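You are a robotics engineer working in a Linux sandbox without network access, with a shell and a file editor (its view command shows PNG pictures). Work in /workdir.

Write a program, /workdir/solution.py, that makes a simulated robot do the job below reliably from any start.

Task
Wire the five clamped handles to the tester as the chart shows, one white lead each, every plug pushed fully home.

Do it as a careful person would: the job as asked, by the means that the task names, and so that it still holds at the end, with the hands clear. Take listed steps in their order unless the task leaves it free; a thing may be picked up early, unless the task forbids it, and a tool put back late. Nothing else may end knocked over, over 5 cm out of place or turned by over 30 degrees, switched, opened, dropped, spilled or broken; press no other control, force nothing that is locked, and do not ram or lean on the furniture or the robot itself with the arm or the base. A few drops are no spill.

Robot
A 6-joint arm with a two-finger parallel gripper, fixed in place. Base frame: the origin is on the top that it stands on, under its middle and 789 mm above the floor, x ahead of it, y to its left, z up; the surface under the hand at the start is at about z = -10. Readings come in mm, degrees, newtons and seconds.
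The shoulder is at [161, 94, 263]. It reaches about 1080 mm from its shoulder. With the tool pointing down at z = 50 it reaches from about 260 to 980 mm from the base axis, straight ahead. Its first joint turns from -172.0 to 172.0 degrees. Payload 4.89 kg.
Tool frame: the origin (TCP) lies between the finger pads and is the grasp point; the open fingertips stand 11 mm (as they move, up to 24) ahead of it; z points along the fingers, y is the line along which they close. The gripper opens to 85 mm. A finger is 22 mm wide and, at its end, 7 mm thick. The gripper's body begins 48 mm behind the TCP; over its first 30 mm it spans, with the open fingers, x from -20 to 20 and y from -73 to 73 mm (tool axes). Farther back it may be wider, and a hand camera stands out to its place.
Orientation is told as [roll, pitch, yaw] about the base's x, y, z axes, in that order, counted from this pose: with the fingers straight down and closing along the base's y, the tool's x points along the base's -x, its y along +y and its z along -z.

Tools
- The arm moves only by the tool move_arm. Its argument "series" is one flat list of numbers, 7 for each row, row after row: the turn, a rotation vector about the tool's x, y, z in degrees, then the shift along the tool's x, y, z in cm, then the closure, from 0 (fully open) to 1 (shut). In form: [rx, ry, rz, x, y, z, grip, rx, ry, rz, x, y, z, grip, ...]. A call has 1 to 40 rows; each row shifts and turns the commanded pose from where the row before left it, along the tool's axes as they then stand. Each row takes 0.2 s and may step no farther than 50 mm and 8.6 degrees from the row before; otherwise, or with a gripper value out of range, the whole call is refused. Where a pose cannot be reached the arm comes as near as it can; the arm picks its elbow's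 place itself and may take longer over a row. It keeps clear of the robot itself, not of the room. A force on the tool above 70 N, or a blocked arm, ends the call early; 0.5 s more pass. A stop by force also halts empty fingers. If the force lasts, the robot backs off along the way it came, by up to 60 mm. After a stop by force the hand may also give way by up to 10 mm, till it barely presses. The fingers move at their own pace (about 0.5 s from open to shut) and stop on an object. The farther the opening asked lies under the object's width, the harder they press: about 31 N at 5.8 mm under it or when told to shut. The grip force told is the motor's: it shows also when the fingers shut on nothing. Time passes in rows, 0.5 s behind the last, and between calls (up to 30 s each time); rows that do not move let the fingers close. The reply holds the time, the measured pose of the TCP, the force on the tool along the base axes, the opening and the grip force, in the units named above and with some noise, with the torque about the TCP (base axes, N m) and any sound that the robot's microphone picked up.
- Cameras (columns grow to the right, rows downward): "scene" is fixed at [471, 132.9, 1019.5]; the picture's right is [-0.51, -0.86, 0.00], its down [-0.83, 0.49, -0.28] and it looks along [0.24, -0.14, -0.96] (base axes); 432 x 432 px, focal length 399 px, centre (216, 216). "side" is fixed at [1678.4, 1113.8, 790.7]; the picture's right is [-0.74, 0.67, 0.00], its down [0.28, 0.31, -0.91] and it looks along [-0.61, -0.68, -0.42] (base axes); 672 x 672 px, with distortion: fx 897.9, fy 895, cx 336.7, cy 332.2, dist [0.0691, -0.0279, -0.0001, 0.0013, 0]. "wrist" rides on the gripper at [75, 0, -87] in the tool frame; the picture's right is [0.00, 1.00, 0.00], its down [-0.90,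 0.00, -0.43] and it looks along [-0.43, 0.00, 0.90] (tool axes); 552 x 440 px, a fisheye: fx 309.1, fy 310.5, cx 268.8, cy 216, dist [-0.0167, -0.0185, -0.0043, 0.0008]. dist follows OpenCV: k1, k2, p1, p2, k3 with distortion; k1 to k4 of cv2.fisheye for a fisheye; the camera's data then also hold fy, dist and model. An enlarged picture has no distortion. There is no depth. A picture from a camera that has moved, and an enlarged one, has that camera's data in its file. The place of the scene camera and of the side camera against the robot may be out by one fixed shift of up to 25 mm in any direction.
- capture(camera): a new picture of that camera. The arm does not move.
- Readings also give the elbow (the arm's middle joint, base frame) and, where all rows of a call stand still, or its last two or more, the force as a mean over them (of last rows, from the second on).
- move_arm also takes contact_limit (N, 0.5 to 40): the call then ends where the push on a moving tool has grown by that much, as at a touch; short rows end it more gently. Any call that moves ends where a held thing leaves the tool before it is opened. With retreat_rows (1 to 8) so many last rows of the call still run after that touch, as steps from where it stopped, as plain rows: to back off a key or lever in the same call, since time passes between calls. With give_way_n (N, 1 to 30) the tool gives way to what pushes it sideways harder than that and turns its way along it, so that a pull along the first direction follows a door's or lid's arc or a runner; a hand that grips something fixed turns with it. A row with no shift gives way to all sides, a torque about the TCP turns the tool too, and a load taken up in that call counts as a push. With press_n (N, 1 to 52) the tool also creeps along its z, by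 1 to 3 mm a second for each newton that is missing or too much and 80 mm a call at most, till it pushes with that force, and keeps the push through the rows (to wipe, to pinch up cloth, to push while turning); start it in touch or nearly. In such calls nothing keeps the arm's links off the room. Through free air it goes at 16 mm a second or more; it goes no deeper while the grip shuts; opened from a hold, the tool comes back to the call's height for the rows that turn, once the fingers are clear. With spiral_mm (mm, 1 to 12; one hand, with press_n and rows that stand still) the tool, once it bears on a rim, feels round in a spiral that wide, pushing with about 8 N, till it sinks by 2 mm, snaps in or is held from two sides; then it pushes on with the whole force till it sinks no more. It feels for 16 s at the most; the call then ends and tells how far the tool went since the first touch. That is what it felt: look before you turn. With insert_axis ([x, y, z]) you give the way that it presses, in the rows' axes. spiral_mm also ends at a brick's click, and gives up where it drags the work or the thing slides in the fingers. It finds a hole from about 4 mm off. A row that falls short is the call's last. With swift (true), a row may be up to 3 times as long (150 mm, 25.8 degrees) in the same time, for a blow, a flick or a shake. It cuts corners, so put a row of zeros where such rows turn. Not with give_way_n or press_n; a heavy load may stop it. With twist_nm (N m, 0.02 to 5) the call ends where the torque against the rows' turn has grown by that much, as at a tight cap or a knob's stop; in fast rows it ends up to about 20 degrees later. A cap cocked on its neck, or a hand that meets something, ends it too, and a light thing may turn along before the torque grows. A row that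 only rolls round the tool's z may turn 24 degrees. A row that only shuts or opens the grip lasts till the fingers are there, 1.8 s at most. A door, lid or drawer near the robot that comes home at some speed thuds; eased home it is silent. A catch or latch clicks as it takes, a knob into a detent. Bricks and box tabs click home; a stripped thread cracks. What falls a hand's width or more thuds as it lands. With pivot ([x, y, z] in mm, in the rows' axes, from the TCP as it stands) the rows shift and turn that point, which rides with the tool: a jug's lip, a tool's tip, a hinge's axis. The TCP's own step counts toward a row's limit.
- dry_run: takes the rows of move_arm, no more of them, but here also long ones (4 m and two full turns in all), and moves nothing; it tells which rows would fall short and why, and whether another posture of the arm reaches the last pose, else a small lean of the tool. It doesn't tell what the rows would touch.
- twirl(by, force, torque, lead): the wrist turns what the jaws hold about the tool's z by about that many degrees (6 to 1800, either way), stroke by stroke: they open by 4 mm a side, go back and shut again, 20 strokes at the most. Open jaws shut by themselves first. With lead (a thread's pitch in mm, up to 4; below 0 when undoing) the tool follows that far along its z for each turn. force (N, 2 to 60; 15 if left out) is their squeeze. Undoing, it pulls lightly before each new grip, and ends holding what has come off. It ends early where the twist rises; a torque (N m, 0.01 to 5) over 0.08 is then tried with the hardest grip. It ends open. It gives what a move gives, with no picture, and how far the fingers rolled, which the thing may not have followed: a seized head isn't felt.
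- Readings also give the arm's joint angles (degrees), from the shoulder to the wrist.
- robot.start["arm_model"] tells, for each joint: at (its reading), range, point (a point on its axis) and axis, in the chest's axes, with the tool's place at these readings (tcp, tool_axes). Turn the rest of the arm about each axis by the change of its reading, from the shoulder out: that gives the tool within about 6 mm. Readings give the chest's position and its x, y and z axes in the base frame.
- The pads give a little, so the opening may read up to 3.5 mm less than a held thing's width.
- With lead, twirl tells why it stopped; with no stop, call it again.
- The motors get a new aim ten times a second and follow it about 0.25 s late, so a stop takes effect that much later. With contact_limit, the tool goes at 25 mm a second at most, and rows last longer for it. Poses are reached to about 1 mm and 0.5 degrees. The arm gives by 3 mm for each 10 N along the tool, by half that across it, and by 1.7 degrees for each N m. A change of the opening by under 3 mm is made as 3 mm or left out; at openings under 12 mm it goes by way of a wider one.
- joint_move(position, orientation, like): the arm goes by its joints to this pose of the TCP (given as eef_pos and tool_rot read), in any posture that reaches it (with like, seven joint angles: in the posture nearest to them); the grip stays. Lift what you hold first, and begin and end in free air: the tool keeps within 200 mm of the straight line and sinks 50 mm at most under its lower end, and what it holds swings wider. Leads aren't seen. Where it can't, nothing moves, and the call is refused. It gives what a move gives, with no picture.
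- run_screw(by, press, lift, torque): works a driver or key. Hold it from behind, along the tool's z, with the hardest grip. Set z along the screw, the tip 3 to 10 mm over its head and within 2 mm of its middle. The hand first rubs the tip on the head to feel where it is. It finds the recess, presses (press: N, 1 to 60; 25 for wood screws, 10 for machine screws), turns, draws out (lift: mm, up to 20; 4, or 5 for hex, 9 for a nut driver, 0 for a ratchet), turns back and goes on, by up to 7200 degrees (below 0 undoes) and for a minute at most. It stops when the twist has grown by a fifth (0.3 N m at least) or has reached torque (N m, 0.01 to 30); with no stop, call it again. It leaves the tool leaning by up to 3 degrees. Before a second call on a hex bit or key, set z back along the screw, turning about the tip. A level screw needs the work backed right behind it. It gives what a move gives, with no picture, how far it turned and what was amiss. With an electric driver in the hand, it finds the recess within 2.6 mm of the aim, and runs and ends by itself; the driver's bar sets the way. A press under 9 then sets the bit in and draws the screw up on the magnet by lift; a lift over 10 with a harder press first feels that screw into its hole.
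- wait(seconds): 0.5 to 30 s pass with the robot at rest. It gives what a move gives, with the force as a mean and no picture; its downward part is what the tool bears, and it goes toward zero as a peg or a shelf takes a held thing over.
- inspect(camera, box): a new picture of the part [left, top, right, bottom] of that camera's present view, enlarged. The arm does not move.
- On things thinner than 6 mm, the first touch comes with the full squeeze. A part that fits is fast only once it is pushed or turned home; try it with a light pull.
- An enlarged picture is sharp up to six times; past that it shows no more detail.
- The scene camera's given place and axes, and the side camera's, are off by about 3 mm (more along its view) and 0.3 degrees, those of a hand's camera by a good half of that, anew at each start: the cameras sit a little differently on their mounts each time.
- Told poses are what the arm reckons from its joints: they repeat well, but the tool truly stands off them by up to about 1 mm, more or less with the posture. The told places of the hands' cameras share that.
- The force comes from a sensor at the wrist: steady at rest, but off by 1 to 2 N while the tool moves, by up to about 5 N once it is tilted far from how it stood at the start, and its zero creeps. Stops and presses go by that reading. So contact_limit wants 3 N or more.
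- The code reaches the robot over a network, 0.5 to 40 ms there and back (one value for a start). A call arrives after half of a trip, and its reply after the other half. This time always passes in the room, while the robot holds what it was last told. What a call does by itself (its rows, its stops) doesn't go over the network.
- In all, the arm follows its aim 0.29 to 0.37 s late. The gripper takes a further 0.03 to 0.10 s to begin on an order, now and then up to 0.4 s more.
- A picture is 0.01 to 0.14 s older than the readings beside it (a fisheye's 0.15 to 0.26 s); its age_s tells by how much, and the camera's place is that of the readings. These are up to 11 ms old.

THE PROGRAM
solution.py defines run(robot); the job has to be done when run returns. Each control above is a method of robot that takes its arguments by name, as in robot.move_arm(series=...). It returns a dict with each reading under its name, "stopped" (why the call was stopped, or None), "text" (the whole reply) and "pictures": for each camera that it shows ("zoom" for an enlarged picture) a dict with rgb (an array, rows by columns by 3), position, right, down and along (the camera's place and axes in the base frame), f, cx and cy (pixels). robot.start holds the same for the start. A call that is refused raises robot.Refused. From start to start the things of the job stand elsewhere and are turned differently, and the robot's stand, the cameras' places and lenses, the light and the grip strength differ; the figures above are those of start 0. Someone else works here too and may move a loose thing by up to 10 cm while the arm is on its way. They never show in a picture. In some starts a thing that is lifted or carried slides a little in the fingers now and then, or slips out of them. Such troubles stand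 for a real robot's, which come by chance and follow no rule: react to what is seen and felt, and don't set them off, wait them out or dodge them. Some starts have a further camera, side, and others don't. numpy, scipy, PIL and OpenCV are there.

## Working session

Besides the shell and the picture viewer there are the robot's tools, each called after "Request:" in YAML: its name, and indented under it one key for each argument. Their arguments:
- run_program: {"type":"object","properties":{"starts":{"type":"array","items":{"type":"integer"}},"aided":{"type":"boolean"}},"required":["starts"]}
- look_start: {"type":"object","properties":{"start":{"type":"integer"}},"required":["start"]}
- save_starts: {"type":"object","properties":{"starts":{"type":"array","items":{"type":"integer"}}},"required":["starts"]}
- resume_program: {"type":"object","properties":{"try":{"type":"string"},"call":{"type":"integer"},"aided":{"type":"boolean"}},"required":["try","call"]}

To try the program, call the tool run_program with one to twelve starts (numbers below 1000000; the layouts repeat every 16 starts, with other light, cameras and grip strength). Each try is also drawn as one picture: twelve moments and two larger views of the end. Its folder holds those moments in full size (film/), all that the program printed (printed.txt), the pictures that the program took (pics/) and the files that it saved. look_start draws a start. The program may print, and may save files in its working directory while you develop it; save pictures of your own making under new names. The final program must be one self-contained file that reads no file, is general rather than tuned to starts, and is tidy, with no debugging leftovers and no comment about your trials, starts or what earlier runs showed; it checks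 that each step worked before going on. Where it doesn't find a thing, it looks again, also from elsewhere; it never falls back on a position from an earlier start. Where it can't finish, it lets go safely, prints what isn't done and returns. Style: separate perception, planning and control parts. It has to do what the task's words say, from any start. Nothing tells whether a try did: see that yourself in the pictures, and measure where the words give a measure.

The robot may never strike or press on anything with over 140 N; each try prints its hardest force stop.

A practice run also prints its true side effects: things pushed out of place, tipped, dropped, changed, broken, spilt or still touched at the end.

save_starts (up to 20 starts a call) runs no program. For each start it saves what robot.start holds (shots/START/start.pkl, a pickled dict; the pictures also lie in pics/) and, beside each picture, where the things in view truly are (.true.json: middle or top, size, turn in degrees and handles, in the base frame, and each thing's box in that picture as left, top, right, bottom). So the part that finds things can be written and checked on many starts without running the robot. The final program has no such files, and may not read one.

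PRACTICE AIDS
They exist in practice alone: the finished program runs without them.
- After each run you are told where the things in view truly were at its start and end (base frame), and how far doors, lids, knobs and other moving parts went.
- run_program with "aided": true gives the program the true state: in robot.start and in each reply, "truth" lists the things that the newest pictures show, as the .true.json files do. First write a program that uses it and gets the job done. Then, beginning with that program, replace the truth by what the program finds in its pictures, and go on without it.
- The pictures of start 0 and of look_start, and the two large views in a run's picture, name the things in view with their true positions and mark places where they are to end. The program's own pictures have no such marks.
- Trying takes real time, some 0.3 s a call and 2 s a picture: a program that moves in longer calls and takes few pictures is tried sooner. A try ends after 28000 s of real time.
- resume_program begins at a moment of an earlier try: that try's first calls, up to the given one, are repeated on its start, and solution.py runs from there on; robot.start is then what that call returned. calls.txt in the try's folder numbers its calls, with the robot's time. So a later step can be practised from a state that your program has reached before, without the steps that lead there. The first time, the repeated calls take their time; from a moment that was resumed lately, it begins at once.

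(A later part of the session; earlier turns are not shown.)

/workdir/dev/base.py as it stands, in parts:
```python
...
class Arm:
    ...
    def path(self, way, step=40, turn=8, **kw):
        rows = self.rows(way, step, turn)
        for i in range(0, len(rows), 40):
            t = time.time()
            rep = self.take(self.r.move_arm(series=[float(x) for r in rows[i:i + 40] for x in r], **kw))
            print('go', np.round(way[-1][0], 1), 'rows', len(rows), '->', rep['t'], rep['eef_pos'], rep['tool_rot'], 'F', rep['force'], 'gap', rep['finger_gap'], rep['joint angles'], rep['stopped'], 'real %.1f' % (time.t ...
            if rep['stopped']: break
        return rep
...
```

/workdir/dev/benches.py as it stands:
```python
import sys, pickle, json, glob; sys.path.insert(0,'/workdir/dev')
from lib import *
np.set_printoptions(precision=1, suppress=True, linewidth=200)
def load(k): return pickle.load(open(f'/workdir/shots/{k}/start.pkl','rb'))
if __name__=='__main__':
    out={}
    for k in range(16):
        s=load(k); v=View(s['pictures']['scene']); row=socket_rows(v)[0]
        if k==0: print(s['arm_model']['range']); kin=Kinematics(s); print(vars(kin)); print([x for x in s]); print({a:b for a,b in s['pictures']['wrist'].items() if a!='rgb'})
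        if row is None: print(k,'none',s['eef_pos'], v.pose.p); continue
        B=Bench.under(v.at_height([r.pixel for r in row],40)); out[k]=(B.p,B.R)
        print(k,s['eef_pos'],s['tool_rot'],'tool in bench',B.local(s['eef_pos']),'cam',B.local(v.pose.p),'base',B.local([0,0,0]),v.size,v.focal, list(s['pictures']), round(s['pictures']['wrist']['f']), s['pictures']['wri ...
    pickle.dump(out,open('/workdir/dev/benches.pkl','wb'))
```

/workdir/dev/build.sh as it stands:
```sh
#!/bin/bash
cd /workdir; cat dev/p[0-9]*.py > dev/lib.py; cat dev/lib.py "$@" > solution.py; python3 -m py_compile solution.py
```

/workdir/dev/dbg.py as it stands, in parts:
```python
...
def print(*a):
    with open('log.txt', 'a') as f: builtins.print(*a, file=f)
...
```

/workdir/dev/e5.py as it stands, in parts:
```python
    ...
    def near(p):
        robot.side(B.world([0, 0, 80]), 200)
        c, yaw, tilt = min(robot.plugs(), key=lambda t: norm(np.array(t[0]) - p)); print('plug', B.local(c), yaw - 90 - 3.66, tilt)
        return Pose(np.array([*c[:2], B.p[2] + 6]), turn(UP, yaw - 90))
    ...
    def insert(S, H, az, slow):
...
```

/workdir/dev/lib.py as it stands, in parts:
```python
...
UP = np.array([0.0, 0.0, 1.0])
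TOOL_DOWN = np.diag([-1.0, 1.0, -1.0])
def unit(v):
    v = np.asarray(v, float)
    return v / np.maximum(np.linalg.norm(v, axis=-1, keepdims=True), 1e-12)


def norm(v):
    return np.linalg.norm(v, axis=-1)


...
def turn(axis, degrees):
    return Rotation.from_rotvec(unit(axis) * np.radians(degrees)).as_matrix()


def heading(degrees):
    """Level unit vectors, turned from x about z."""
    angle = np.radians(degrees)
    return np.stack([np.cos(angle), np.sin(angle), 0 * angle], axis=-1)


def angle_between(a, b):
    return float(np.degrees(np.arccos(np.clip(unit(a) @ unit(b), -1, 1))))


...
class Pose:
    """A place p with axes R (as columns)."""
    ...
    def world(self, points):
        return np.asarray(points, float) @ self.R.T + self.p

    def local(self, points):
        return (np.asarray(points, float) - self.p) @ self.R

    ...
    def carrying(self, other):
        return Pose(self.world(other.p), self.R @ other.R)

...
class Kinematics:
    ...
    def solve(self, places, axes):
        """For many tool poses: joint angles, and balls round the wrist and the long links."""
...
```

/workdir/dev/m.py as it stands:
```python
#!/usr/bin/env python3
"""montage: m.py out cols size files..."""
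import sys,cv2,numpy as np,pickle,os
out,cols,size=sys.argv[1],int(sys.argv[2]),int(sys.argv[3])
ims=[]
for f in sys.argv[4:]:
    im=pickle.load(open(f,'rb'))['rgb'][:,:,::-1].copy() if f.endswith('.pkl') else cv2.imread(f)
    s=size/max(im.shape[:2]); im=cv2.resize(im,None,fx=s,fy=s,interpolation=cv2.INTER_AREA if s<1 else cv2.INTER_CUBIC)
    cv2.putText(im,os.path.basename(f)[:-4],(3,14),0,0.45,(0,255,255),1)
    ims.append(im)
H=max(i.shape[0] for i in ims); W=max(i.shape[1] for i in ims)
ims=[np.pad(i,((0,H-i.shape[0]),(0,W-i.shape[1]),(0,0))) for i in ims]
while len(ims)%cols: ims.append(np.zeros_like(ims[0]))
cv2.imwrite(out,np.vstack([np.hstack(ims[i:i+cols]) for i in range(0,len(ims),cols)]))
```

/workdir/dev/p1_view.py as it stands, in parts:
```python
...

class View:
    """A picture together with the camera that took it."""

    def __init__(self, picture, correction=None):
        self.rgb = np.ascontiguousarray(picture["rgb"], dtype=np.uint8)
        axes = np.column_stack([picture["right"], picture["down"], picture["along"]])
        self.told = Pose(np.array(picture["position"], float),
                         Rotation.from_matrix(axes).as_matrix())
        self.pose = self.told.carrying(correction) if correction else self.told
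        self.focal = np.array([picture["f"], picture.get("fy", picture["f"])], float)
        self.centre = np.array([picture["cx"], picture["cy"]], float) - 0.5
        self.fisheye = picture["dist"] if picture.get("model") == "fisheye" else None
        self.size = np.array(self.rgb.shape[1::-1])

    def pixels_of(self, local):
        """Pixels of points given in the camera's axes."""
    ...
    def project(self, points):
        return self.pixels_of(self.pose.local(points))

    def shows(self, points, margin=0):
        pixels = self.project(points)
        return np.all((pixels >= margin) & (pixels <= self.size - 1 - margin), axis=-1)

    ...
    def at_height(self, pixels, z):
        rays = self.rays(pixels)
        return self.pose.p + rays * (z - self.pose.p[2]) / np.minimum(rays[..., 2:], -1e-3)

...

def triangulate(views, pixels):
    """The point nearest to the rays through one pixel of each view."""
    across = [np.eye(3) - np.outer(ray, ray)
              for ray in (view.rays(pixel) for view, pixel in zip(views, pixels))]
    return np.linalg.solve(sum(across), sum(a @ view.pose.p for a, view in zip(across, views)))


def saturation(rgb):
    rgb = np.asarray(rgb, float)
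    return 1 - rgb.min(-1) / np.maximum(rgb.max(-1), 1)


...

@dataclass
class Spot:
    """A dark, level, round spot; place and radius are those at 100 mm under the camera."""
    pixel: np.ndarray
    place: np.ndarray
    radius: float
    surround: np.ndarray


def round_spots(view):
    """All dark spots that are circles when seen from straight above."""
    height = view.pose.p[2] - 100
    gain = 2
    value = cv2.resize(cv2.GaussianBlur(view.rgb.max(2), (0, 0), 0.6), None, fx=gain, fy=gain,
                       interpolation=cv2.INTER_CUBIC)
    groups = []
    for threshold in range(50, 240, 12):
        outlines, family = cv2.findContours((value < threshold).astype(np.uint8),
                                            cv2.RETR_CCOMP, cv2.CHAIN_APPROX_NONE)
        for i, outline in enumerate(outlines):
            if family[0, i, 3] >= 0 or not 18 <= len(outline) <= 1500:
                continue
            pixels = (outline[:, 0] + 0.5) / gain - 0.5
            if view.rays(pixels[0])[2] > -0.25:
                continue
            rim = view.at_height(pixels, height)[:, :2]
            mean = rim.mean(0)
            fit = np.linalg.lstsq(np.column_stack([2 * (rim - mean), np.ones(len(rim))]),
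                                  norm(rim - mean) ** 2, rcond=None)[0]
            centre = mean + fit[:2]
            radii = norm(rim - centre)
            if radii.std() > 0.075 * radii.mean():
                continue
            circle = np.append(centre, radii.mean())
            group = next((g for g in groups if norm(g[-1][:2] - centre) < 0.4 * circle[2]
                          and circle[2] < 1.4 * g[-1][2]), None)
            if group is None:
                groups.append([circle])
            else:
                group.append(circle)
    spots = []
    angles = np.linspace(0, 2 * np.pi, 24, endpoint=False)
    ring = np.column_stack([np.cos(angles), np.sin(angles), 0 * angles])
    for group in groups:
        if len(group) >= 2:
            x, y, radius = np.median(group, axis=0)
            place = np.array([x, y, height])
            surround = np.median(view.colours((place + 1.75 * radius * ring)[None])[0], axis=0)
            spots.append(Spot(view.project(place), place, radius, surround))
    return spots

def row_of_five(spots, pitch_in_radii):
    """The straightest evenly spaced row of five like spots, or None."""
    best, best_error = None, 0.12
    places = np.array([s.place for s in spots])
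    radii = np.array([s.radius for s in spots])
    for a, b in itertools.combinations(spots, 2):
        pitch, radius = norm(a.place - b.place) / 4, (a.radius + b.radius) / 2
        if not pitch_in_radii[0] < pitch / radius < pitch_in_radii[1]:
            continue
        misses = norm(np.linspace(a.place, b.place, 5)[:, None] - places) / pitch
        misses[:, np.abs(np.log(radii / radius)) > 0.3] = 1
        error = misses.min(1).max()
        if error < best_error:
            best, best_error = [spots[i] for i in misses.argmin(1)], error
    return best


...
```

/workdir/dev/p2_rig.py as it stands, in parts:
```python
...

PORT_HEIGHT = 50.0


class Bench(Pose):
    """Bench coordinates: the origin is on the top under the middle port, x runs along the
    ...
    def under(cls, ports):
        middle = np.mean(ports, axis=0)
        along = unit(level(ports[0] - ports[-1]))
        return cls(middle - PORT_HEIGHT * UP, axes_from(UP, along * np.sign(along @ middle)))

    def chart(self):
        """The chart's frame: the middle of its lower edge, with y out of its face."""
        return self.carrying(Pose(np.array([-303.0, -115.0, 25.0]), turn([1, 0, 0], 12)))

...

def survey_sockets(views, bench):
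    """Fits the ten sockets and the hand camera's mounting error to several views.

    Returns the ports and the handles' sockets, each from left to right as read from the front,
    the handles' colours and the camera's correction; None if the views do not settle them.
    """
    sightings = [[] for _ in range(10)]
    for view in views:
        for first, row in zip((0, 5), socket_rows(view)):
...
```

View /workdir/v/a.png

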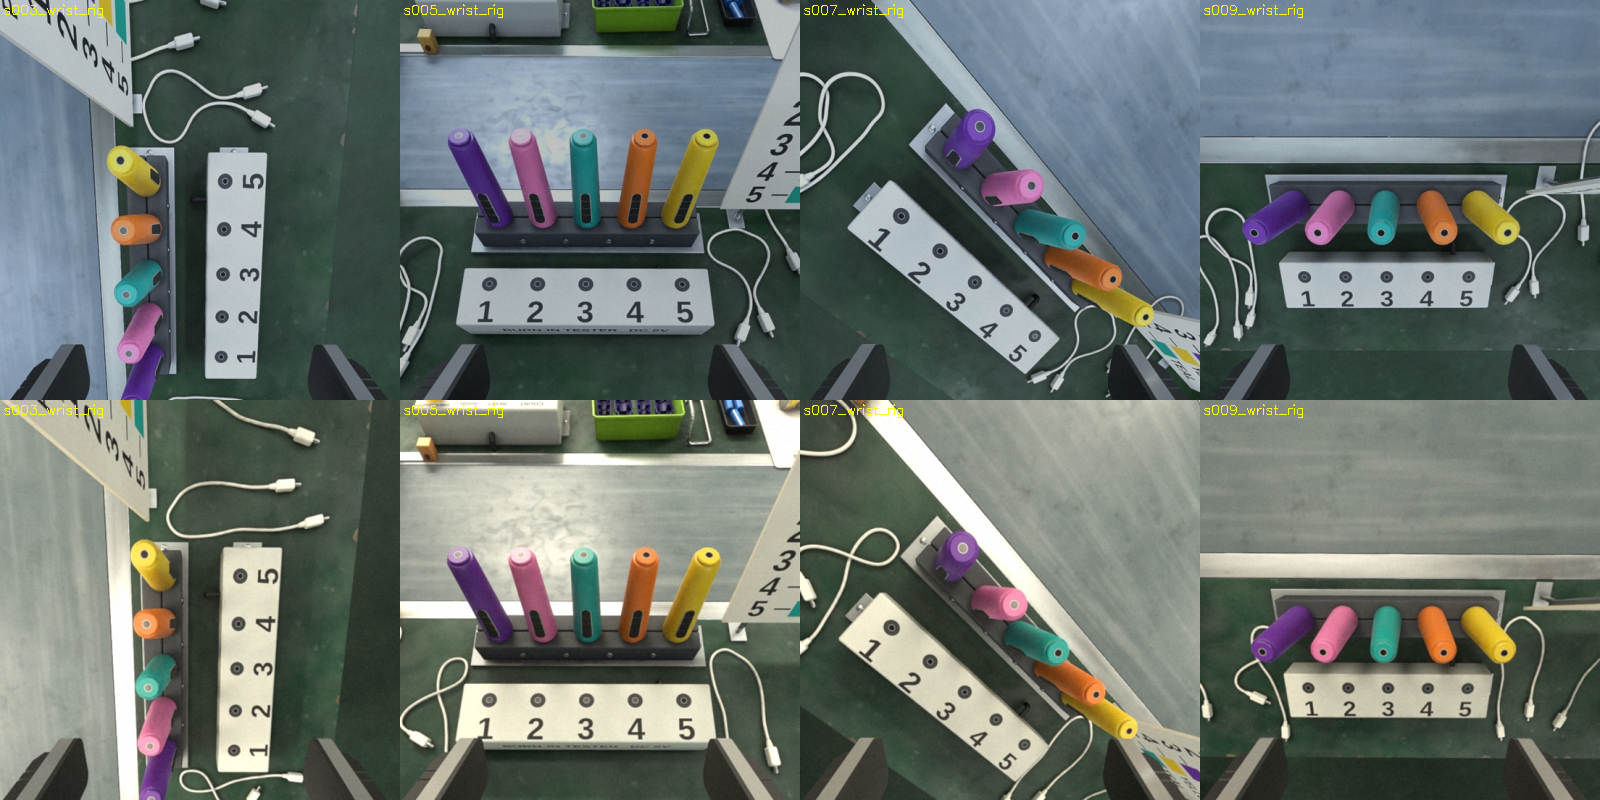

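```bash
cd /workdir && python3 - <<'EOF'
p='dev/p1_view.py'; s=open(p).read()
a=s.index("def row_of_five(")
s=s[:a]+'''def port_row(view):
    """The pixels of the straightest even row of five like spots on white, or None."""
    spots = [spot for spot in round_spots(view) if spot.on_white]
    best, best_error = None, 0.12
    places = np.array([s.place for s in spots])
    radii = np.array([s.radius for s in spots])
    for a, b in itertools.combinations(spots, 2):
        pitch, radius = norm(a.place - b.place) / 4, (a.radius + b.radius) / 2
        if not 5 < pitch / radius < 11:
            continue
        misses = norm(np.linspace(a.place, b.place, 5)[:, None] - places) / pitch
        misses[:, np.abs(np.log(radii / radius)) > 0.3] = 1
        error = misses.min(1).max()
        if error < best_error:
            best, best_error = np.array([spots[i].pixel for i in misses.argmin(1)]), error
    return best


def triangulate(spots):
    """The point nearest to the lines of sight of spots from several views."""
    across = [np.eye(3) - np.outer(spot.ray, spot.ray) for spot in spots]
    return np.linalg.solve(sum(across), sum(a @ s.view.pose.p for a, s in zip(across, spots)))


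def match_spots(spots, least_radius, most_radius):
    """Groups the spots that show one and the same socket in three views or more."""
    if not spots:
        return []
    eyes, rays = np.array([s.view.pose.p for s in spots]), np.array([s.ray for s in spots])
    sizes = np.array([s.radius for s in spots]) / 100
    matches = []
    for a, b in itertools.combinations(spots, 2):
        if a.view is not b.view and angle_between(a.ray, b.ray) > 15:
            sights = triangulate([a, b]) - eyes
            misses, radii = norm(np.cross(sights, rays)), -sizes * sights[:, 2]
            members = np.flatnonzero((misses < 6) & (radii > least_radius) & (radii < most_radius))
            if len(members) == len({spots[i].view for i in members}) >= 3:
                matches.append((-len(members), misses[members].mean(), set(members)))
    groups = []
    for *_, members in sorted(matches):
        if not any(members & group for group in groups):
            groups.append(members)
    return [[spots[i] for i in group] for group in groups]


'''
a=s.index("def triangulate(views"); b=s.index("def saturation(")
s=s[:a]+s[b:]
s=s.replace('''    pixel: np.ndarray
    place: np.ndarray
    radius: float
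    surround: np.ndarray
''','''
    def __init__(self, view, place, radius):
        self.view, self.place, self.radius = view, place, radius
        self.pixel, self.ray = view.project(place), unit(place - view.pose.p)
        ring = place + 1.75 * radius * heading(np.arange(0, 360, 15))
        self.surround = np.median(view.colours(ring[None])[0], axis=0)
        self.on_white = saturation(self.surround) < 0.25 and self.surround.min() > 100
        self.on_colour = saturation(self.surround) > 0.12 and self.surround.max() > 80
''').replace("@dataclass\nclass Spot:","class Spot:")
a=s.index("    spots = []\n    angles"); b=s.index("def port_row(")
s=s[:a]+'''    circles = [np.median(group, axis=0) for group in groups if len(group) >= 2]
    return [Spot(view, np.array([x, y, height]), radius) for x, y, radius in circles]


'''+s[b:]
s=s.replace("if radii.std() > 0.075 * radii.mean():","if radii.std() > 0.075 * radii.mean() or norm(fit[:2]) > 0.3 * radii.mean():")
open(p,'w').write(s)
p='dev/p2_rig.py'; s=open(p).read()
a=s.index("def survey_sockets(")
s=s[:a]+'''@dataclass
class Survey:
    """The sockets, each row from left to right as read from the front, the handles' colours
    and the correction of the hand camera's mounting."""
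    ports: np.ndarray
    handles: np.ndarray
    colours: np.ndarray
    correction: Pose


def survey_sockets(spots, bench):
    """Fits a Survey to the spots of several views; None if they do not settle it."""
    sightings = []
    for groups in (match_spots([s for s in spots if s.on_white], 6.0, 11.0),
                   match_spots([s for s in spots if s.on_colour], 2.0, 4.5)):
        sightings += sorted(groups[:5], key=lambda group: -bench.local(triangulate(group))[0])
    if len(sightings) < 10:
        return None

    def unpack(x):
        turned = Rotation.from_rotvec(x[3:6], degrees=True).as_matrix()
        return Pose(x[:3], turned), x[6:].reshape(-1, 3)

    def misses(x):
        correction, sockets = unpack(x)
        pixels = [s.view.pixels_of(s.view.told.carrying(correction).local(socket)) - s.pixel
                  for socket, group in zip(sockets, sightings) for s in group]
        return np.concatenate([np.ravel(pixels) / 0.5, x[:3] / 2.0, x[3:6] / 0.2])

    guess = np.ravel([triangulate(group) for group in sightings])
    fit = least_squares(misses, np.concatenate([np.zeros(6), guess]), loss="soft_l1")
    correction, sockets = unpack(fit.x)
    crooked = max(norm(row - np.linspace(row[0], row[-1], 5)).max() for row in np.split(sockets, 2))
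    if np.median(np.abs(fit.fun)) > 1.5 or crooked > 6:
        return None
    colours = [np.median([s.surround for s in group], axis=0) for group in sightings[5:]]
    return Survey(sockets[:5], sockets[5:], np.array(colours), correction)


def chart_colours(view, bench):
    """The colours of the chart's five swatches from port 1 down, or None."""
    x, z = np.meshgrid(np.arange(-170, 171), np.arange(290, -30, -1))
    face = view.colours(bench.chart().world(np.stack([x, 0 * x, z], axis=-1))).astype(float)
    paper = np.percentile(face[70:250, 80:260].reshape(-1, 3), 70, axis=0)
    face = cv2.GaussianBlur(face, (0, 0), 0.7) * 200 / np.maximum(paper, 1)
    white = (saturation(face) < 0.2) & (face.min(-1) > 130)
    patches, count = ndimage.label(ndimage.binary_opening(
        (saturation(face) > 0.25) & (face.max(-1) > 70), np.ones((9, 9))))
    swatches = []
    for i in range(1, count + 1):
        patch = patches == i
        border = ndimage.maximum_filter(patch, 13) & ~ndimage.maximum_filter(patch, 5)
        if 400 < patch.sum() < 2500 and white[border].mean() > 0.6:
            swatches.append((x[patch].mean(), np.median(face[patch], axis=0) * paper / 200))
    if len(swatches) != 5 or np.ptp([across for across, _ in swatches]) > 30:
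        return None
    return np.array([colour for _, colour in swatches])


def pair_by_colour(swatches, handles):
    """For each swatch, the number of the handle of its hue."""
    def hues(colours):
        return cv2.cvtColor(np.float32([colours]), cv2.COLOR_RGB2HSV)[0, :, 0]

    apart = (hues(swatches)[:, None] - hues(handles) + 180) % 360 - 180
    return linear_sum_assignment(apart ** 2)[1]


'''
open(p,'w').write(s)
EOF
dev/build.sh; cat > /tmp/t3.py <<'EOF'
import sys,time; sys.path.insert(0,'/workdir/dev')
from benches import *
for k in range(16,28):
    d=f'/workdir/runs/009_start{k}'
    v=View(pickle.load(open(d+'/start.pkl','rb'))['pictures']['scene']); t=time.time(); B=Bench.under(v.at_height(port_row(v),40)); t1=time.time()
    spots=[s for f in sorted(glob.glob(d+'/s*_rig.pkl')) for s in round_spots(View(pickle.load(open(f,'rb'))))]; t2=time.time()
    S=survey_sockets(spots,B); print(k,len(spots),[len(g) for g in match_spots([s for s in spots if s.on_colour], 2.0, 4.5)],np.array([t1-t,t2-t1,time.time()-t2]),end=' ')
    if not S: print(); continue
    B=Bench.under(S.ports); print(B.local(S.handles)[[0,4]].ravel(),S.correction.p,end=' ')
    for f in glob.glob(d+'/s*_chart.pkl'):
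        c=chart_colours(View(pickle.load(open(f,'rb')),S.correction),B)
        h=lambda c:cv2.cvtColor(np.float32([c]), cv2.COLOR_RGB2HSV)[0, :, 0].round()
        print(c is not None and (pair_by_colour(c,S.colours), h(c)-h(S.colours)[[1,3,0,4,2]]),end='')
    print()
EOF
python3 /tmp/t3.py;  dev/m.py v/a.png 5 380 runs/009_start{18,21,22,26}/s*_{far,strip,near,chart}.pkl runs/009_start21/s*_tile.pkl
```

```text
16 57 [4, 4, 4, 4, 3] [0.1 0.3 0. ] 
17 57 [4, 4, 4, 4, 4, 4, 4, 3] [0.1 0.3 0. ] 
18 58 [4, 4, 4, 4, 3] [0.1 0.3 0. ] 
19 60 [4, 4, 4, 4, 4, 4, 3, 3] [0.1 0.3 0. ] 
20 59 [4, 4, 4, 4, 3] [0.1 0.3 0.1] [ 120.7 -103.   182.4 -120.9 -103.1  181.8] [-0.2  0.5  0.9] False
21 56 [4, 4, 4, 4, 3] [0.1 0.2 0.1] [ 120.9 -102.8  182.4 -120.8 -102.8  182.5] [-0.1  1.3 -0.2] False
22 58 [4, 4, 4, 4, 4] [0.  0.2 0.2] [ 119.2 -101.5  181.5 -119.8 -101.5  180.9] [-1.5 -0.6 -0.4] (array([1, 3, 0, 4, 2]), array([-5.,  2., -1.,  1.,  2.], dtype=float32))
23 59 [4, 4, 4, 4, 3] [0.1 0.3 0.1] [ 120.  -102.3  182.3 -120.6 -102.3  181.5] [ 0.3 -0.1 -0. ] False
24 55 [4, 4, 4, 3] [0.1 0.3 0.1] 
25 59 [4, 4, 4, 4, 3] [0.1 0.3 0. ] 
26 58 [4, 4, 4, 4, 3] [0.  0.3 0. ] 
27 56 [4, 4, 4, 4, 3] [0.1 0.3 0. ] 
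```

View /workdir/v/a.png

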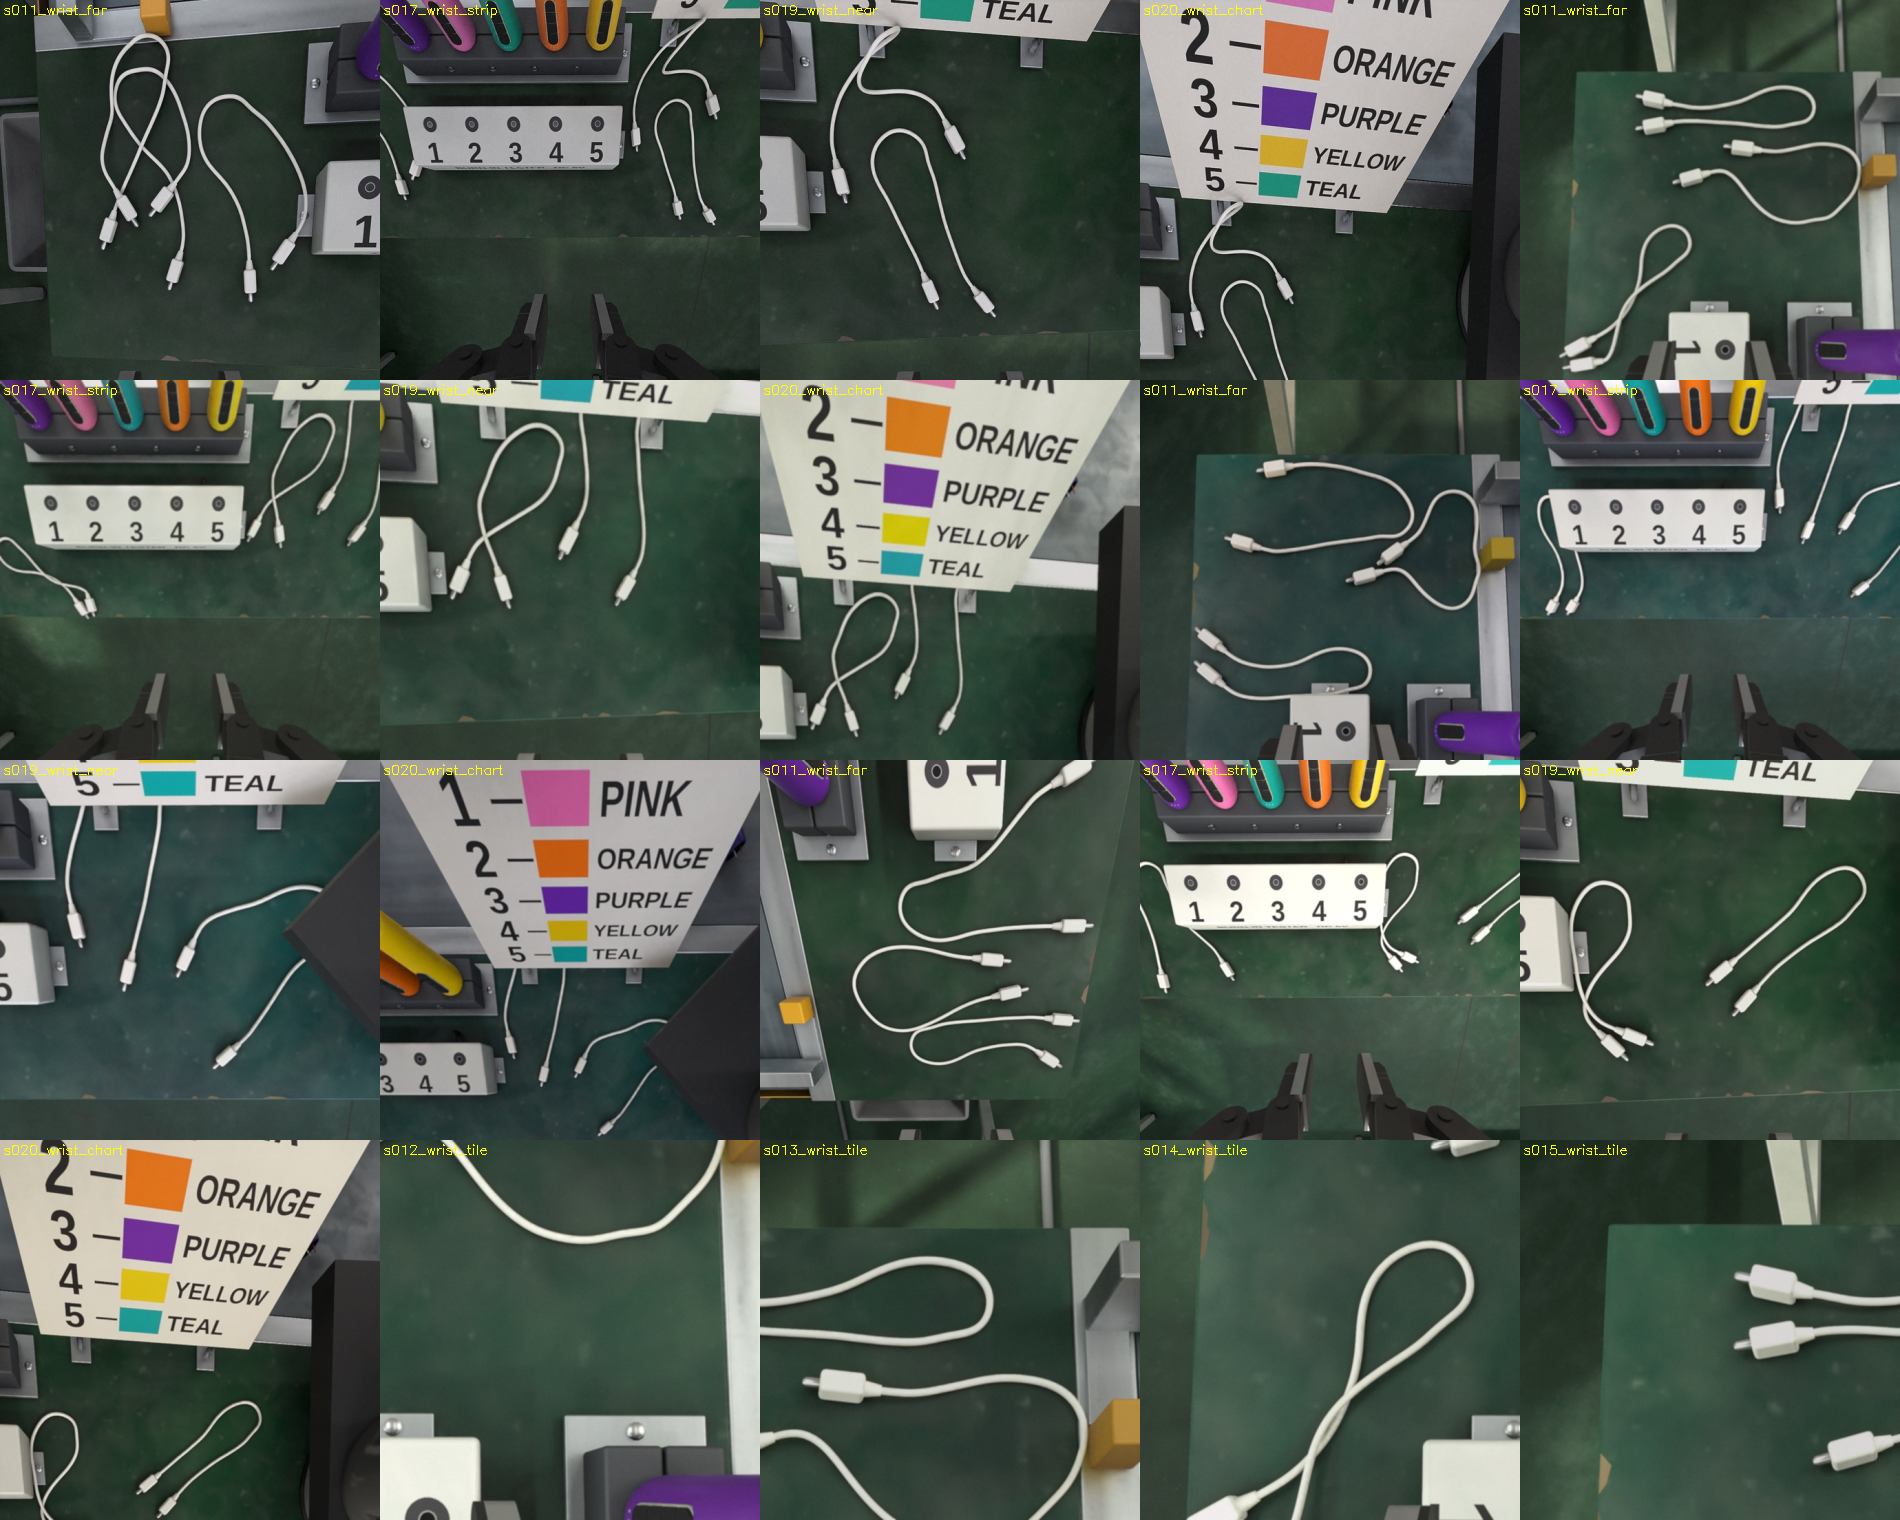

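```bash
cd /workdir && python3 - <<'EOF'
p='dev/p1_view.py'; s=open(p).read()
a=s.index("def match_spots(")
s=s[:a]+'''def match_spots(spots, radius, height):
    """Groups the spots that show, in three views or more, one and the same socket of about
    this radius and height. The best groups come first."""
    eyes, rays = np.array([s.view.pose.p for s in spots]), np.array([s.ray for s in spots])
    sizes = np.array([s.radius for s in spots]) / 100
    matches = []
    for a, b in itertools.combinations(spots, 2):
        if a.view is b.view or angle_between(a.ray, b.ray) < 15:
            continue
        point = triangulate([a, b])
        misses = norm(np.cross(point - eyes, rays))
        fits = (misses < 6) & (np.abs(sizes * (eyes[:, 2] - point[2]) / radius - 1) < 0.35)
        best_of_view = {spots[i].view: i for i in np.argsort(-misses) if fits[i]}
        members = list(best_of_view.values())
        if len(members) >= 3 and abs(point[2] - height) < 50:
            matches.append((len(members) - misses[members].mean() / 6, point, members))
    groups = []
    for _, point, members in sorted(matches, key=lambda match: -match[0]):
        if all(norm(point - other) > 20 and not set(members) & set(taken)
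               for other, taken in groups):
            groups.append((point, members))
    return [[spots[i] for i in members] for _, members in groups]


'''
open(p,'w').write(s)
p='dev/p2_rig.py'; s=open(p).read()
s=s.replace('''    for groups in (match_spots([s for s in spots if s.on_white], 6.0, 11.0),
                   match_spots([s for s in spots if s.on_colour], 2.0, 4.5)):
''','''    for groups in (match_spots([s for s in spots if s.on_white], 9.0, bench.p[2] + PORT_HEIGHT),
                   match_spots([s for s in spots if s.on_colour], 3.0, bench.p[2] + HANDLE_HEIGHT)):
''').replace("PORT_HEIGHT = 50.0\n","PORT_HEIGHT = 50.0\nHANDLE_HEIGHT = 182.0\n")
open(p,'w').write(s)
EOF
dev/build.sh; sed -i 's/, 2.0, 4.5)/, 3.0, 172)/' /tmp/t3.py; python3 /tmp/t3.py; python3 - <<'EOF'
import pickle,glob
p=pickle.load(open(glob.glob('/workdir/runs/009_start18/s*near.pkl')[0],'rb'))
for t in p['truth']: print(t)
for k in (16,18,19,20,21,22,23,25,26,27):
    p=pickle.load(open(glob.glob(f'/workdir/runs/009_start{k}/s*near.pkl')[0],'rb')); print([t['size'] for t in p['truth'] if 'size' in t][0],end='')
EOF
```

```text
16 57 [4, 4, 4, 4, 3] [0.1 0.3 0.1] [ 120.  -102.   182.  -120.2 -101.9  181.7] [ 1.7 -0.4  1. ] False
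17 57 [4, 4, 4, 3] [0.1 0.3 0.1] 
18 58 [4, 4, 4, 4, 3] [0.1 0.3 0.1] [ 120.7 -102.7  182.6 -120.8 -102.7  182.4] [ 0.3  0.7 -0.4] False
19 60 [4, 4, 4, 4, 4] [0.1 0.3 0.2] [ 120.9 -102.8  181.6 -120.4 -102.8  182. ] [ 1.9 -0.2  0.5] (array([1, 3, 0, 4, 2]), array([1., 6., 6., 4., 1.], dtype=float32))
20 59 [4, 4, 4, 4, 3] [0.1 0.3 0.2] [ 120.7 -103.   182.4 -120.9 -103.1  181.8] [-0.2  0.5  0.9] False
21 56 [4, 4, 4, 4, 3] [0.1 0.2 0.1] [ 120.9 -102.8  182.4 -120.8 -102.8  182.5] [-0.1  1.3 -0.2] False
22 58 [4, 4, 4, 4, 4] [0.  0.2 0.2] [ 119.2 -101.5  181.5 -119.8 -101.5  180.9] [-1.5 -0.6 -0.4] (array([1, 3, 0, 4, 2]), array([-5.,  2., -1.,  1.,  2.], dtype=float32))
23 59 [4, 4, 4, 4, 3] [0.1 0.3 0.1] [ 120.  -102.3  182.3 -120.6 -102.3  181.5] [ 0.3 -0.1 -0. ] False
24 55 [4, 4, 4, 3] [0.1 0.3 0.1] 
25 59 [4, 4, 4, 4, 3] [0.1 0.3 0.2] [ 119.8 -101.7  181.  -119.5 -101.7  181.4] [-1.3  0.6  1.1] False
26 58 [4, 4, 4, 4, 3] [0.  0.3 0.2] [ 120.4 -102.5  183.3 -121.  -102.4  182.5] [-1.9  1.   2.7] False
27 56 [4, 4, 4, 4, 3] [0.1 0.3 0.1] [ 120.  -102.3  182.  -120.3 -102.2  181.6] [-0.6 -1.  -1. ] (array([1, 3, 0, 4, 2]), array([-8.,  0., -5.,  0.,  0.], dtype=float32))
{'name': 'white lead', 'centre': [1007.0, -96.0, 4.0], 'corners': [[1032.0, -7.0, 3.0], [968.0, -153.0, 4.0], [1002.0, -164.0, 1.0], [1032.0, -7.0, 3.0]], 'top_z': 13.0}
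{'name': 'white plug', 'centre': [1017.0, -10.0, 6.0], 'size': [12.0, 12.0, 42.0], 'yaw': -149.0, 'tilt': 79, 'foot_top_z': [-5.0, 18.0]}
{'name': 'white plug', 'centre': [1039.0, 10.0, 3.0], 'size': [12.0, 12.0, 42.0], 'yaw': 157.0, 'tilt': 90, 'foot_top_z': [-3.0, 9.0]}
{'name': 'white lead', 'centre': [979.0, -72.0, -1.0], 'corners': [[963.0, 38.0, 3.0], [963.0, 38.0, 3.0], [983.0, -139.0, -2.0], [1020.0, -130.0, -2.0]], 'top_z': 4.0}
{'name': 'white plug', 'centre': [970.0, 56.0, 3.0], 'size': [12.0, 12.0, 42.0], 'yaw': 159.0, 'tilt': 90, 'foot_top_z': [-3.0, 9.0]}
{'name': 'white plug', 'centre': [980.0, -16.0, 3.0], 'size': [12.0, 12.0, 42.0], 'yaw': 137.0, 'tilt': 88, 'foot_top_z': [-4.0, 10.0]}
{'name': 'white lead', 'centre': [890.0, -41.0, 0.0], 'corners': [[893.0, 51.0, 3.0], [841.0, 16.0, 4.0], [902.0, -106.0, -2.0], [936.0, -92.0, -2.0]], 'top_z': 4.0}
{'name': 'white plug', 'centre': [892.0, 70.0, 3.0], 'size': [12.0, 12.0, 42.0], 'yaw': -179.0, 'tilt': 90, 'foot_top_z': [-3.0, 9.0]}
{'name': 'white plug', 'centre': [859.0, 43.0, 3.0], 'size': [12.0, 12.0, 42.0], 'yaw': 145.0, 'tilt': 88, 'foot_top_z': [-4.0, 10.0]}
{'name': 'white lead', 'centre': [443.0, -66.0, 16.0], 'corners': [[489.0, 0.0, 3.0], [377.0, -35.0, 4.0], [420.0, -100.0, 30.0], [480.0, -58.0, -1.0]], 'top_z': 61.0}
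{'name': 'white plug', 'centre': [487.0, 19.0, 3.0], 'size': [12.0, 12.0, 42.0], 'yaw': -172.0, 'tilt': 90, 'foot_top_z': [-3.0, 9.0]}
{'name': 'white plug', 'centre': [369.0, -17.0, 3.0], 'size': [12.0, 12.0, 42.0], 'yaw': -153.0, 'tilt': 88, 'foot_top_z': [-4.0, 10.0]}
{'name': 'white lead', 'centre': [411.0, 44.0, -1.0], 'corners': [[412.0, 116.0, 3.0], [359.0, 135.0, 3.0], [414.0, -27.0, -2.0], [452.0, -10.0, -2.0]], 'top_z': 3.0}
{'name': 'white plug', 'centre': [406.0, 134.0, 3.0], 'size': [12.0, 12.0, 42.0], 'yaw': -162.0, 'tilt': 90, 'foot_top_z': [-3.0, 9.0]}
{'name': 'white plug', 'centre': [348.0, 151.0, 3.0], 'size': [12.0, 12.0, 42.0], 'yaw': -146.0, 'tilt': 90, 'foot_top_z': [-3.0, 9.0]}
[12.0, 12.0, 42.0][12.0, 12.0, 42.0][12.0, 12.0, 42.0][12.0, 12.0, 42.0][12.0, 12.0, 42.0][12.0, 12.0, 42.0][12.0, 12.0, 42.0][12.0, 12.0, 42.0][12.0, 12.0, 42.0][12.0, 12.0, 42.0]
```

```bash
cd /workdir && python3 - <<'EOF'
p='dev/p1_view.py'; s=open(p).read()
s=s.replace('''class View:
    """A picture together with the camera that took it."""

    def __init__(self, picture, correction=None):''','''class Correction(Pose):
    """How a camera differs from its data: a shift, a turn and its focal length in percent."""

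    def __init__(self, values=(0.0,) * 7):
        turned = Rotation.from_rotvec(values[3:6], degrees=True).as_matrix()
        super().__init__(np.array(values[:3]), turned)
        self.zoom = 1 + values[6] / 100


class View:
    """A picture together with the camera that took it."""

    def __init__(self, picture, correction=Correction()):''')
s=s.replace('''        self.pose = self.told.carrying(correction) if correction else self.told
        self.focal = np.array([picture["f"], picture.get("fy", picture["f"])], float)
''','''        self.pose = self.told.carrying(correction)
        self.focal = correction.zoom * np.array([picture["f"], picture.get("fy", picture["f"])])
''')
open(p,'w').write(s)
p='dev/p2_rig.py'; s=open(p).read()
a=s.index("    def unpack(x)"); b=s.index("    crooked =")
s=s[:a]+'''    def misses(x):
        change = Correction(x[:7])
        pixels = [s.view.pixels_of(s.view.told.carrying(change).local(socket) / [1, 1, change.zoom])
                  - s.pixel for socket, group in zip(x[7:].reshape(-1, 3), sightings) for s in group]
        return np.concatenate([np.ravel(pixels) / 0.4, x[:3] / 2.0, x[3:6] / 0.2, x[6:7] / 0.5])

    guess = np.ravel([triangulate(group) for group in sightings])
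    fit = least_squares(misses, np.concatenate([np.zeros(7), guess]), loss="soft_l1")
    correction, sockets = Correction(fit.x[:7]), fit.x[7:].reshape(-1, 3)
'''+s[b:]
s=s.replace("    correction: Pose","    correction: Correction")
open(p,'w').write(s)
EOF
dev/build.sh; cat > dev/data.py <<'EOF'
import sys,time,os; sys.path.insert(0,'/workdir/dev')
from benches import *
def survey_of(d, fresh=False):
    f=d+'/survey2.pkl'
    if fresh or not os.path.exists(f):
        v=View(pickle.load(open(d+'/start.pkl','rb'))['pictures']['scene']); B=Bench.under(v.at_height(port_row(v),40))
        spots=[s for g in sorted(glob.glob(d+'/s*_rig.pkl')) for s in round_spots(View(pickle.load(open(g,'rb'))))]
        pickle.dump(survey_sockets(spots,B),open(f,'wb'))
    return pickle.load(open(f,'rb'))
def tool_of(p):
    r=p['reading']; return Pose(np.array(r['eef_pos']), Rotation.from_euler('xyz',r['tool_rot'],degrees=True).as_matrix()@TOOL_DOWN)
EOF
cat > /tmp/t4.py <<'EOF'
import sys; sys.path.insert(0,'/workdir/dev')
from data import *
acc=[]
for k in (16,18,19,20,21,22,23,25,26,27):
    d=f'/workdir/runs/009_start{k}'; S=survey_of(d,True); B=Bench.under(S.ports)
    zs=[]
    for f in glob.glob(d+'/s*_tile.pkl')+glob.glob(d+'/s*_near.pkl'):
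        p=pickle.load(open(f,'rb')); v=View(p,S.correction)
        for t in p['truth']:
            if t['name']=='white plug' and t['tilt']==90:
                zs.append(t['foot_top_z'][0])
                if v.shows(t['centre'],70) and angle_between(v.pose.p-t['centre'],UP)<14:
                    P=Pose(np.array(t['centre']),turn(UP,t['yaw']-90)); x,y=np.meshgrid(np.arange(-35,30,0.125),np.arange(12,-12,-0.125))
                    im=v.colours(P.world(np.stack([x,y,0*x],-1))); im[::4,::40]=[255,0,0]; im[[48,96,144],::4]=[255,0,0]; im[:,280]=[255,255,0]; acc.append(im)
    print(k,B.local(S.ports)[[0,4]].ravel(),B.local(S.handles)[[0,4]].ravel(),S.correction.p,round(S.correction.zoom,4),B.p[2]-np.mean(zs))
print(len(acc)); acc=acc[:12]
cv2.imwrite('/workdir/v/a.png',np.vstack([np.hstack(acc[i:i+3]) for i in range(0,12,3)])[:,:,::-1])
EOF
python3 /tmp/t4.py
```

```text
16 [ 120.     0.    49.9 -120.     0.    50. ] [ 119.9 -101.9  181.8 -120.  -101.8  181.5] [ 1.7 -0.4  1.3] 1.0007 -0.3255610833418743
18 [ 121.1   -0.    50.1 -121.1   -0.    50. ] [ 120.9 -102.9  182.8 -121.  -102.8  182.6] [ 0.3  0.7 -0.1] 0.9968 -1.8205035519884376
19 [ 120.4   -0.    49.9 -120.5   -0.    50.1] [ 120.8 -102.7  181.5 -120.4 -102.7  181.9] [ 1.9 -0.2  0.5] 1.0013 0.6511244982213569
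20 [ 120.6    0.    50.3 -120.7    0.    49.7] [ 120.6 -102.9  182.2 -120.8 -103.   181.7] [-0.3  0.5  1.1] 1.0006 -0.010990901188236535
21 [ 121.   -0.   50. -121.   -0.   50.] [ 121.  -102.9  182.5 -120.9 -103.   182.6] [-0.1  1.4 -0.1] 0.9982 -0.04559715157732569
22 [ 119.6   -0.    50.3 -119.7   -0.    49.7] [ 119.3 -101.6  181.6 -119.9 -101.6  181. ] [-1.5 -0.6 -0.3] 0.9985 -0.45228391188349804
23 [ 120.3   -0.    50.2 -120.4   -0.    49.8] [ 120.  -102.3  182.3 -120.6 -102.3  181.6] [ 0.3 -0.2  0.1] 0.9994 0.09698413034681153
25 [ 119.5   -0.    49.8 -119.5   -0.    50.1] [ 119.7 -101.5  180.8 -119.3 -101.6  181.2] [-1.4  0.6  1.4] 1.001 -0.31940649090163475
26 [ 120.4    0.    50.2 -120.4    0.    49.7] [ 120.1 -102.1  183.  -120.6 -102.1  182.1] [-1.9  0.9  3.8] 1.0008 -1.2363974317853774
27 [ 120.5    0.    50.  -120.5    0.    50. ] [ 120.2 -102.4  182.1 -120.5 -102.4  181.8] [-0.6 -1.1 -0.9] 0.9975 -0.16033492004729055
31
```

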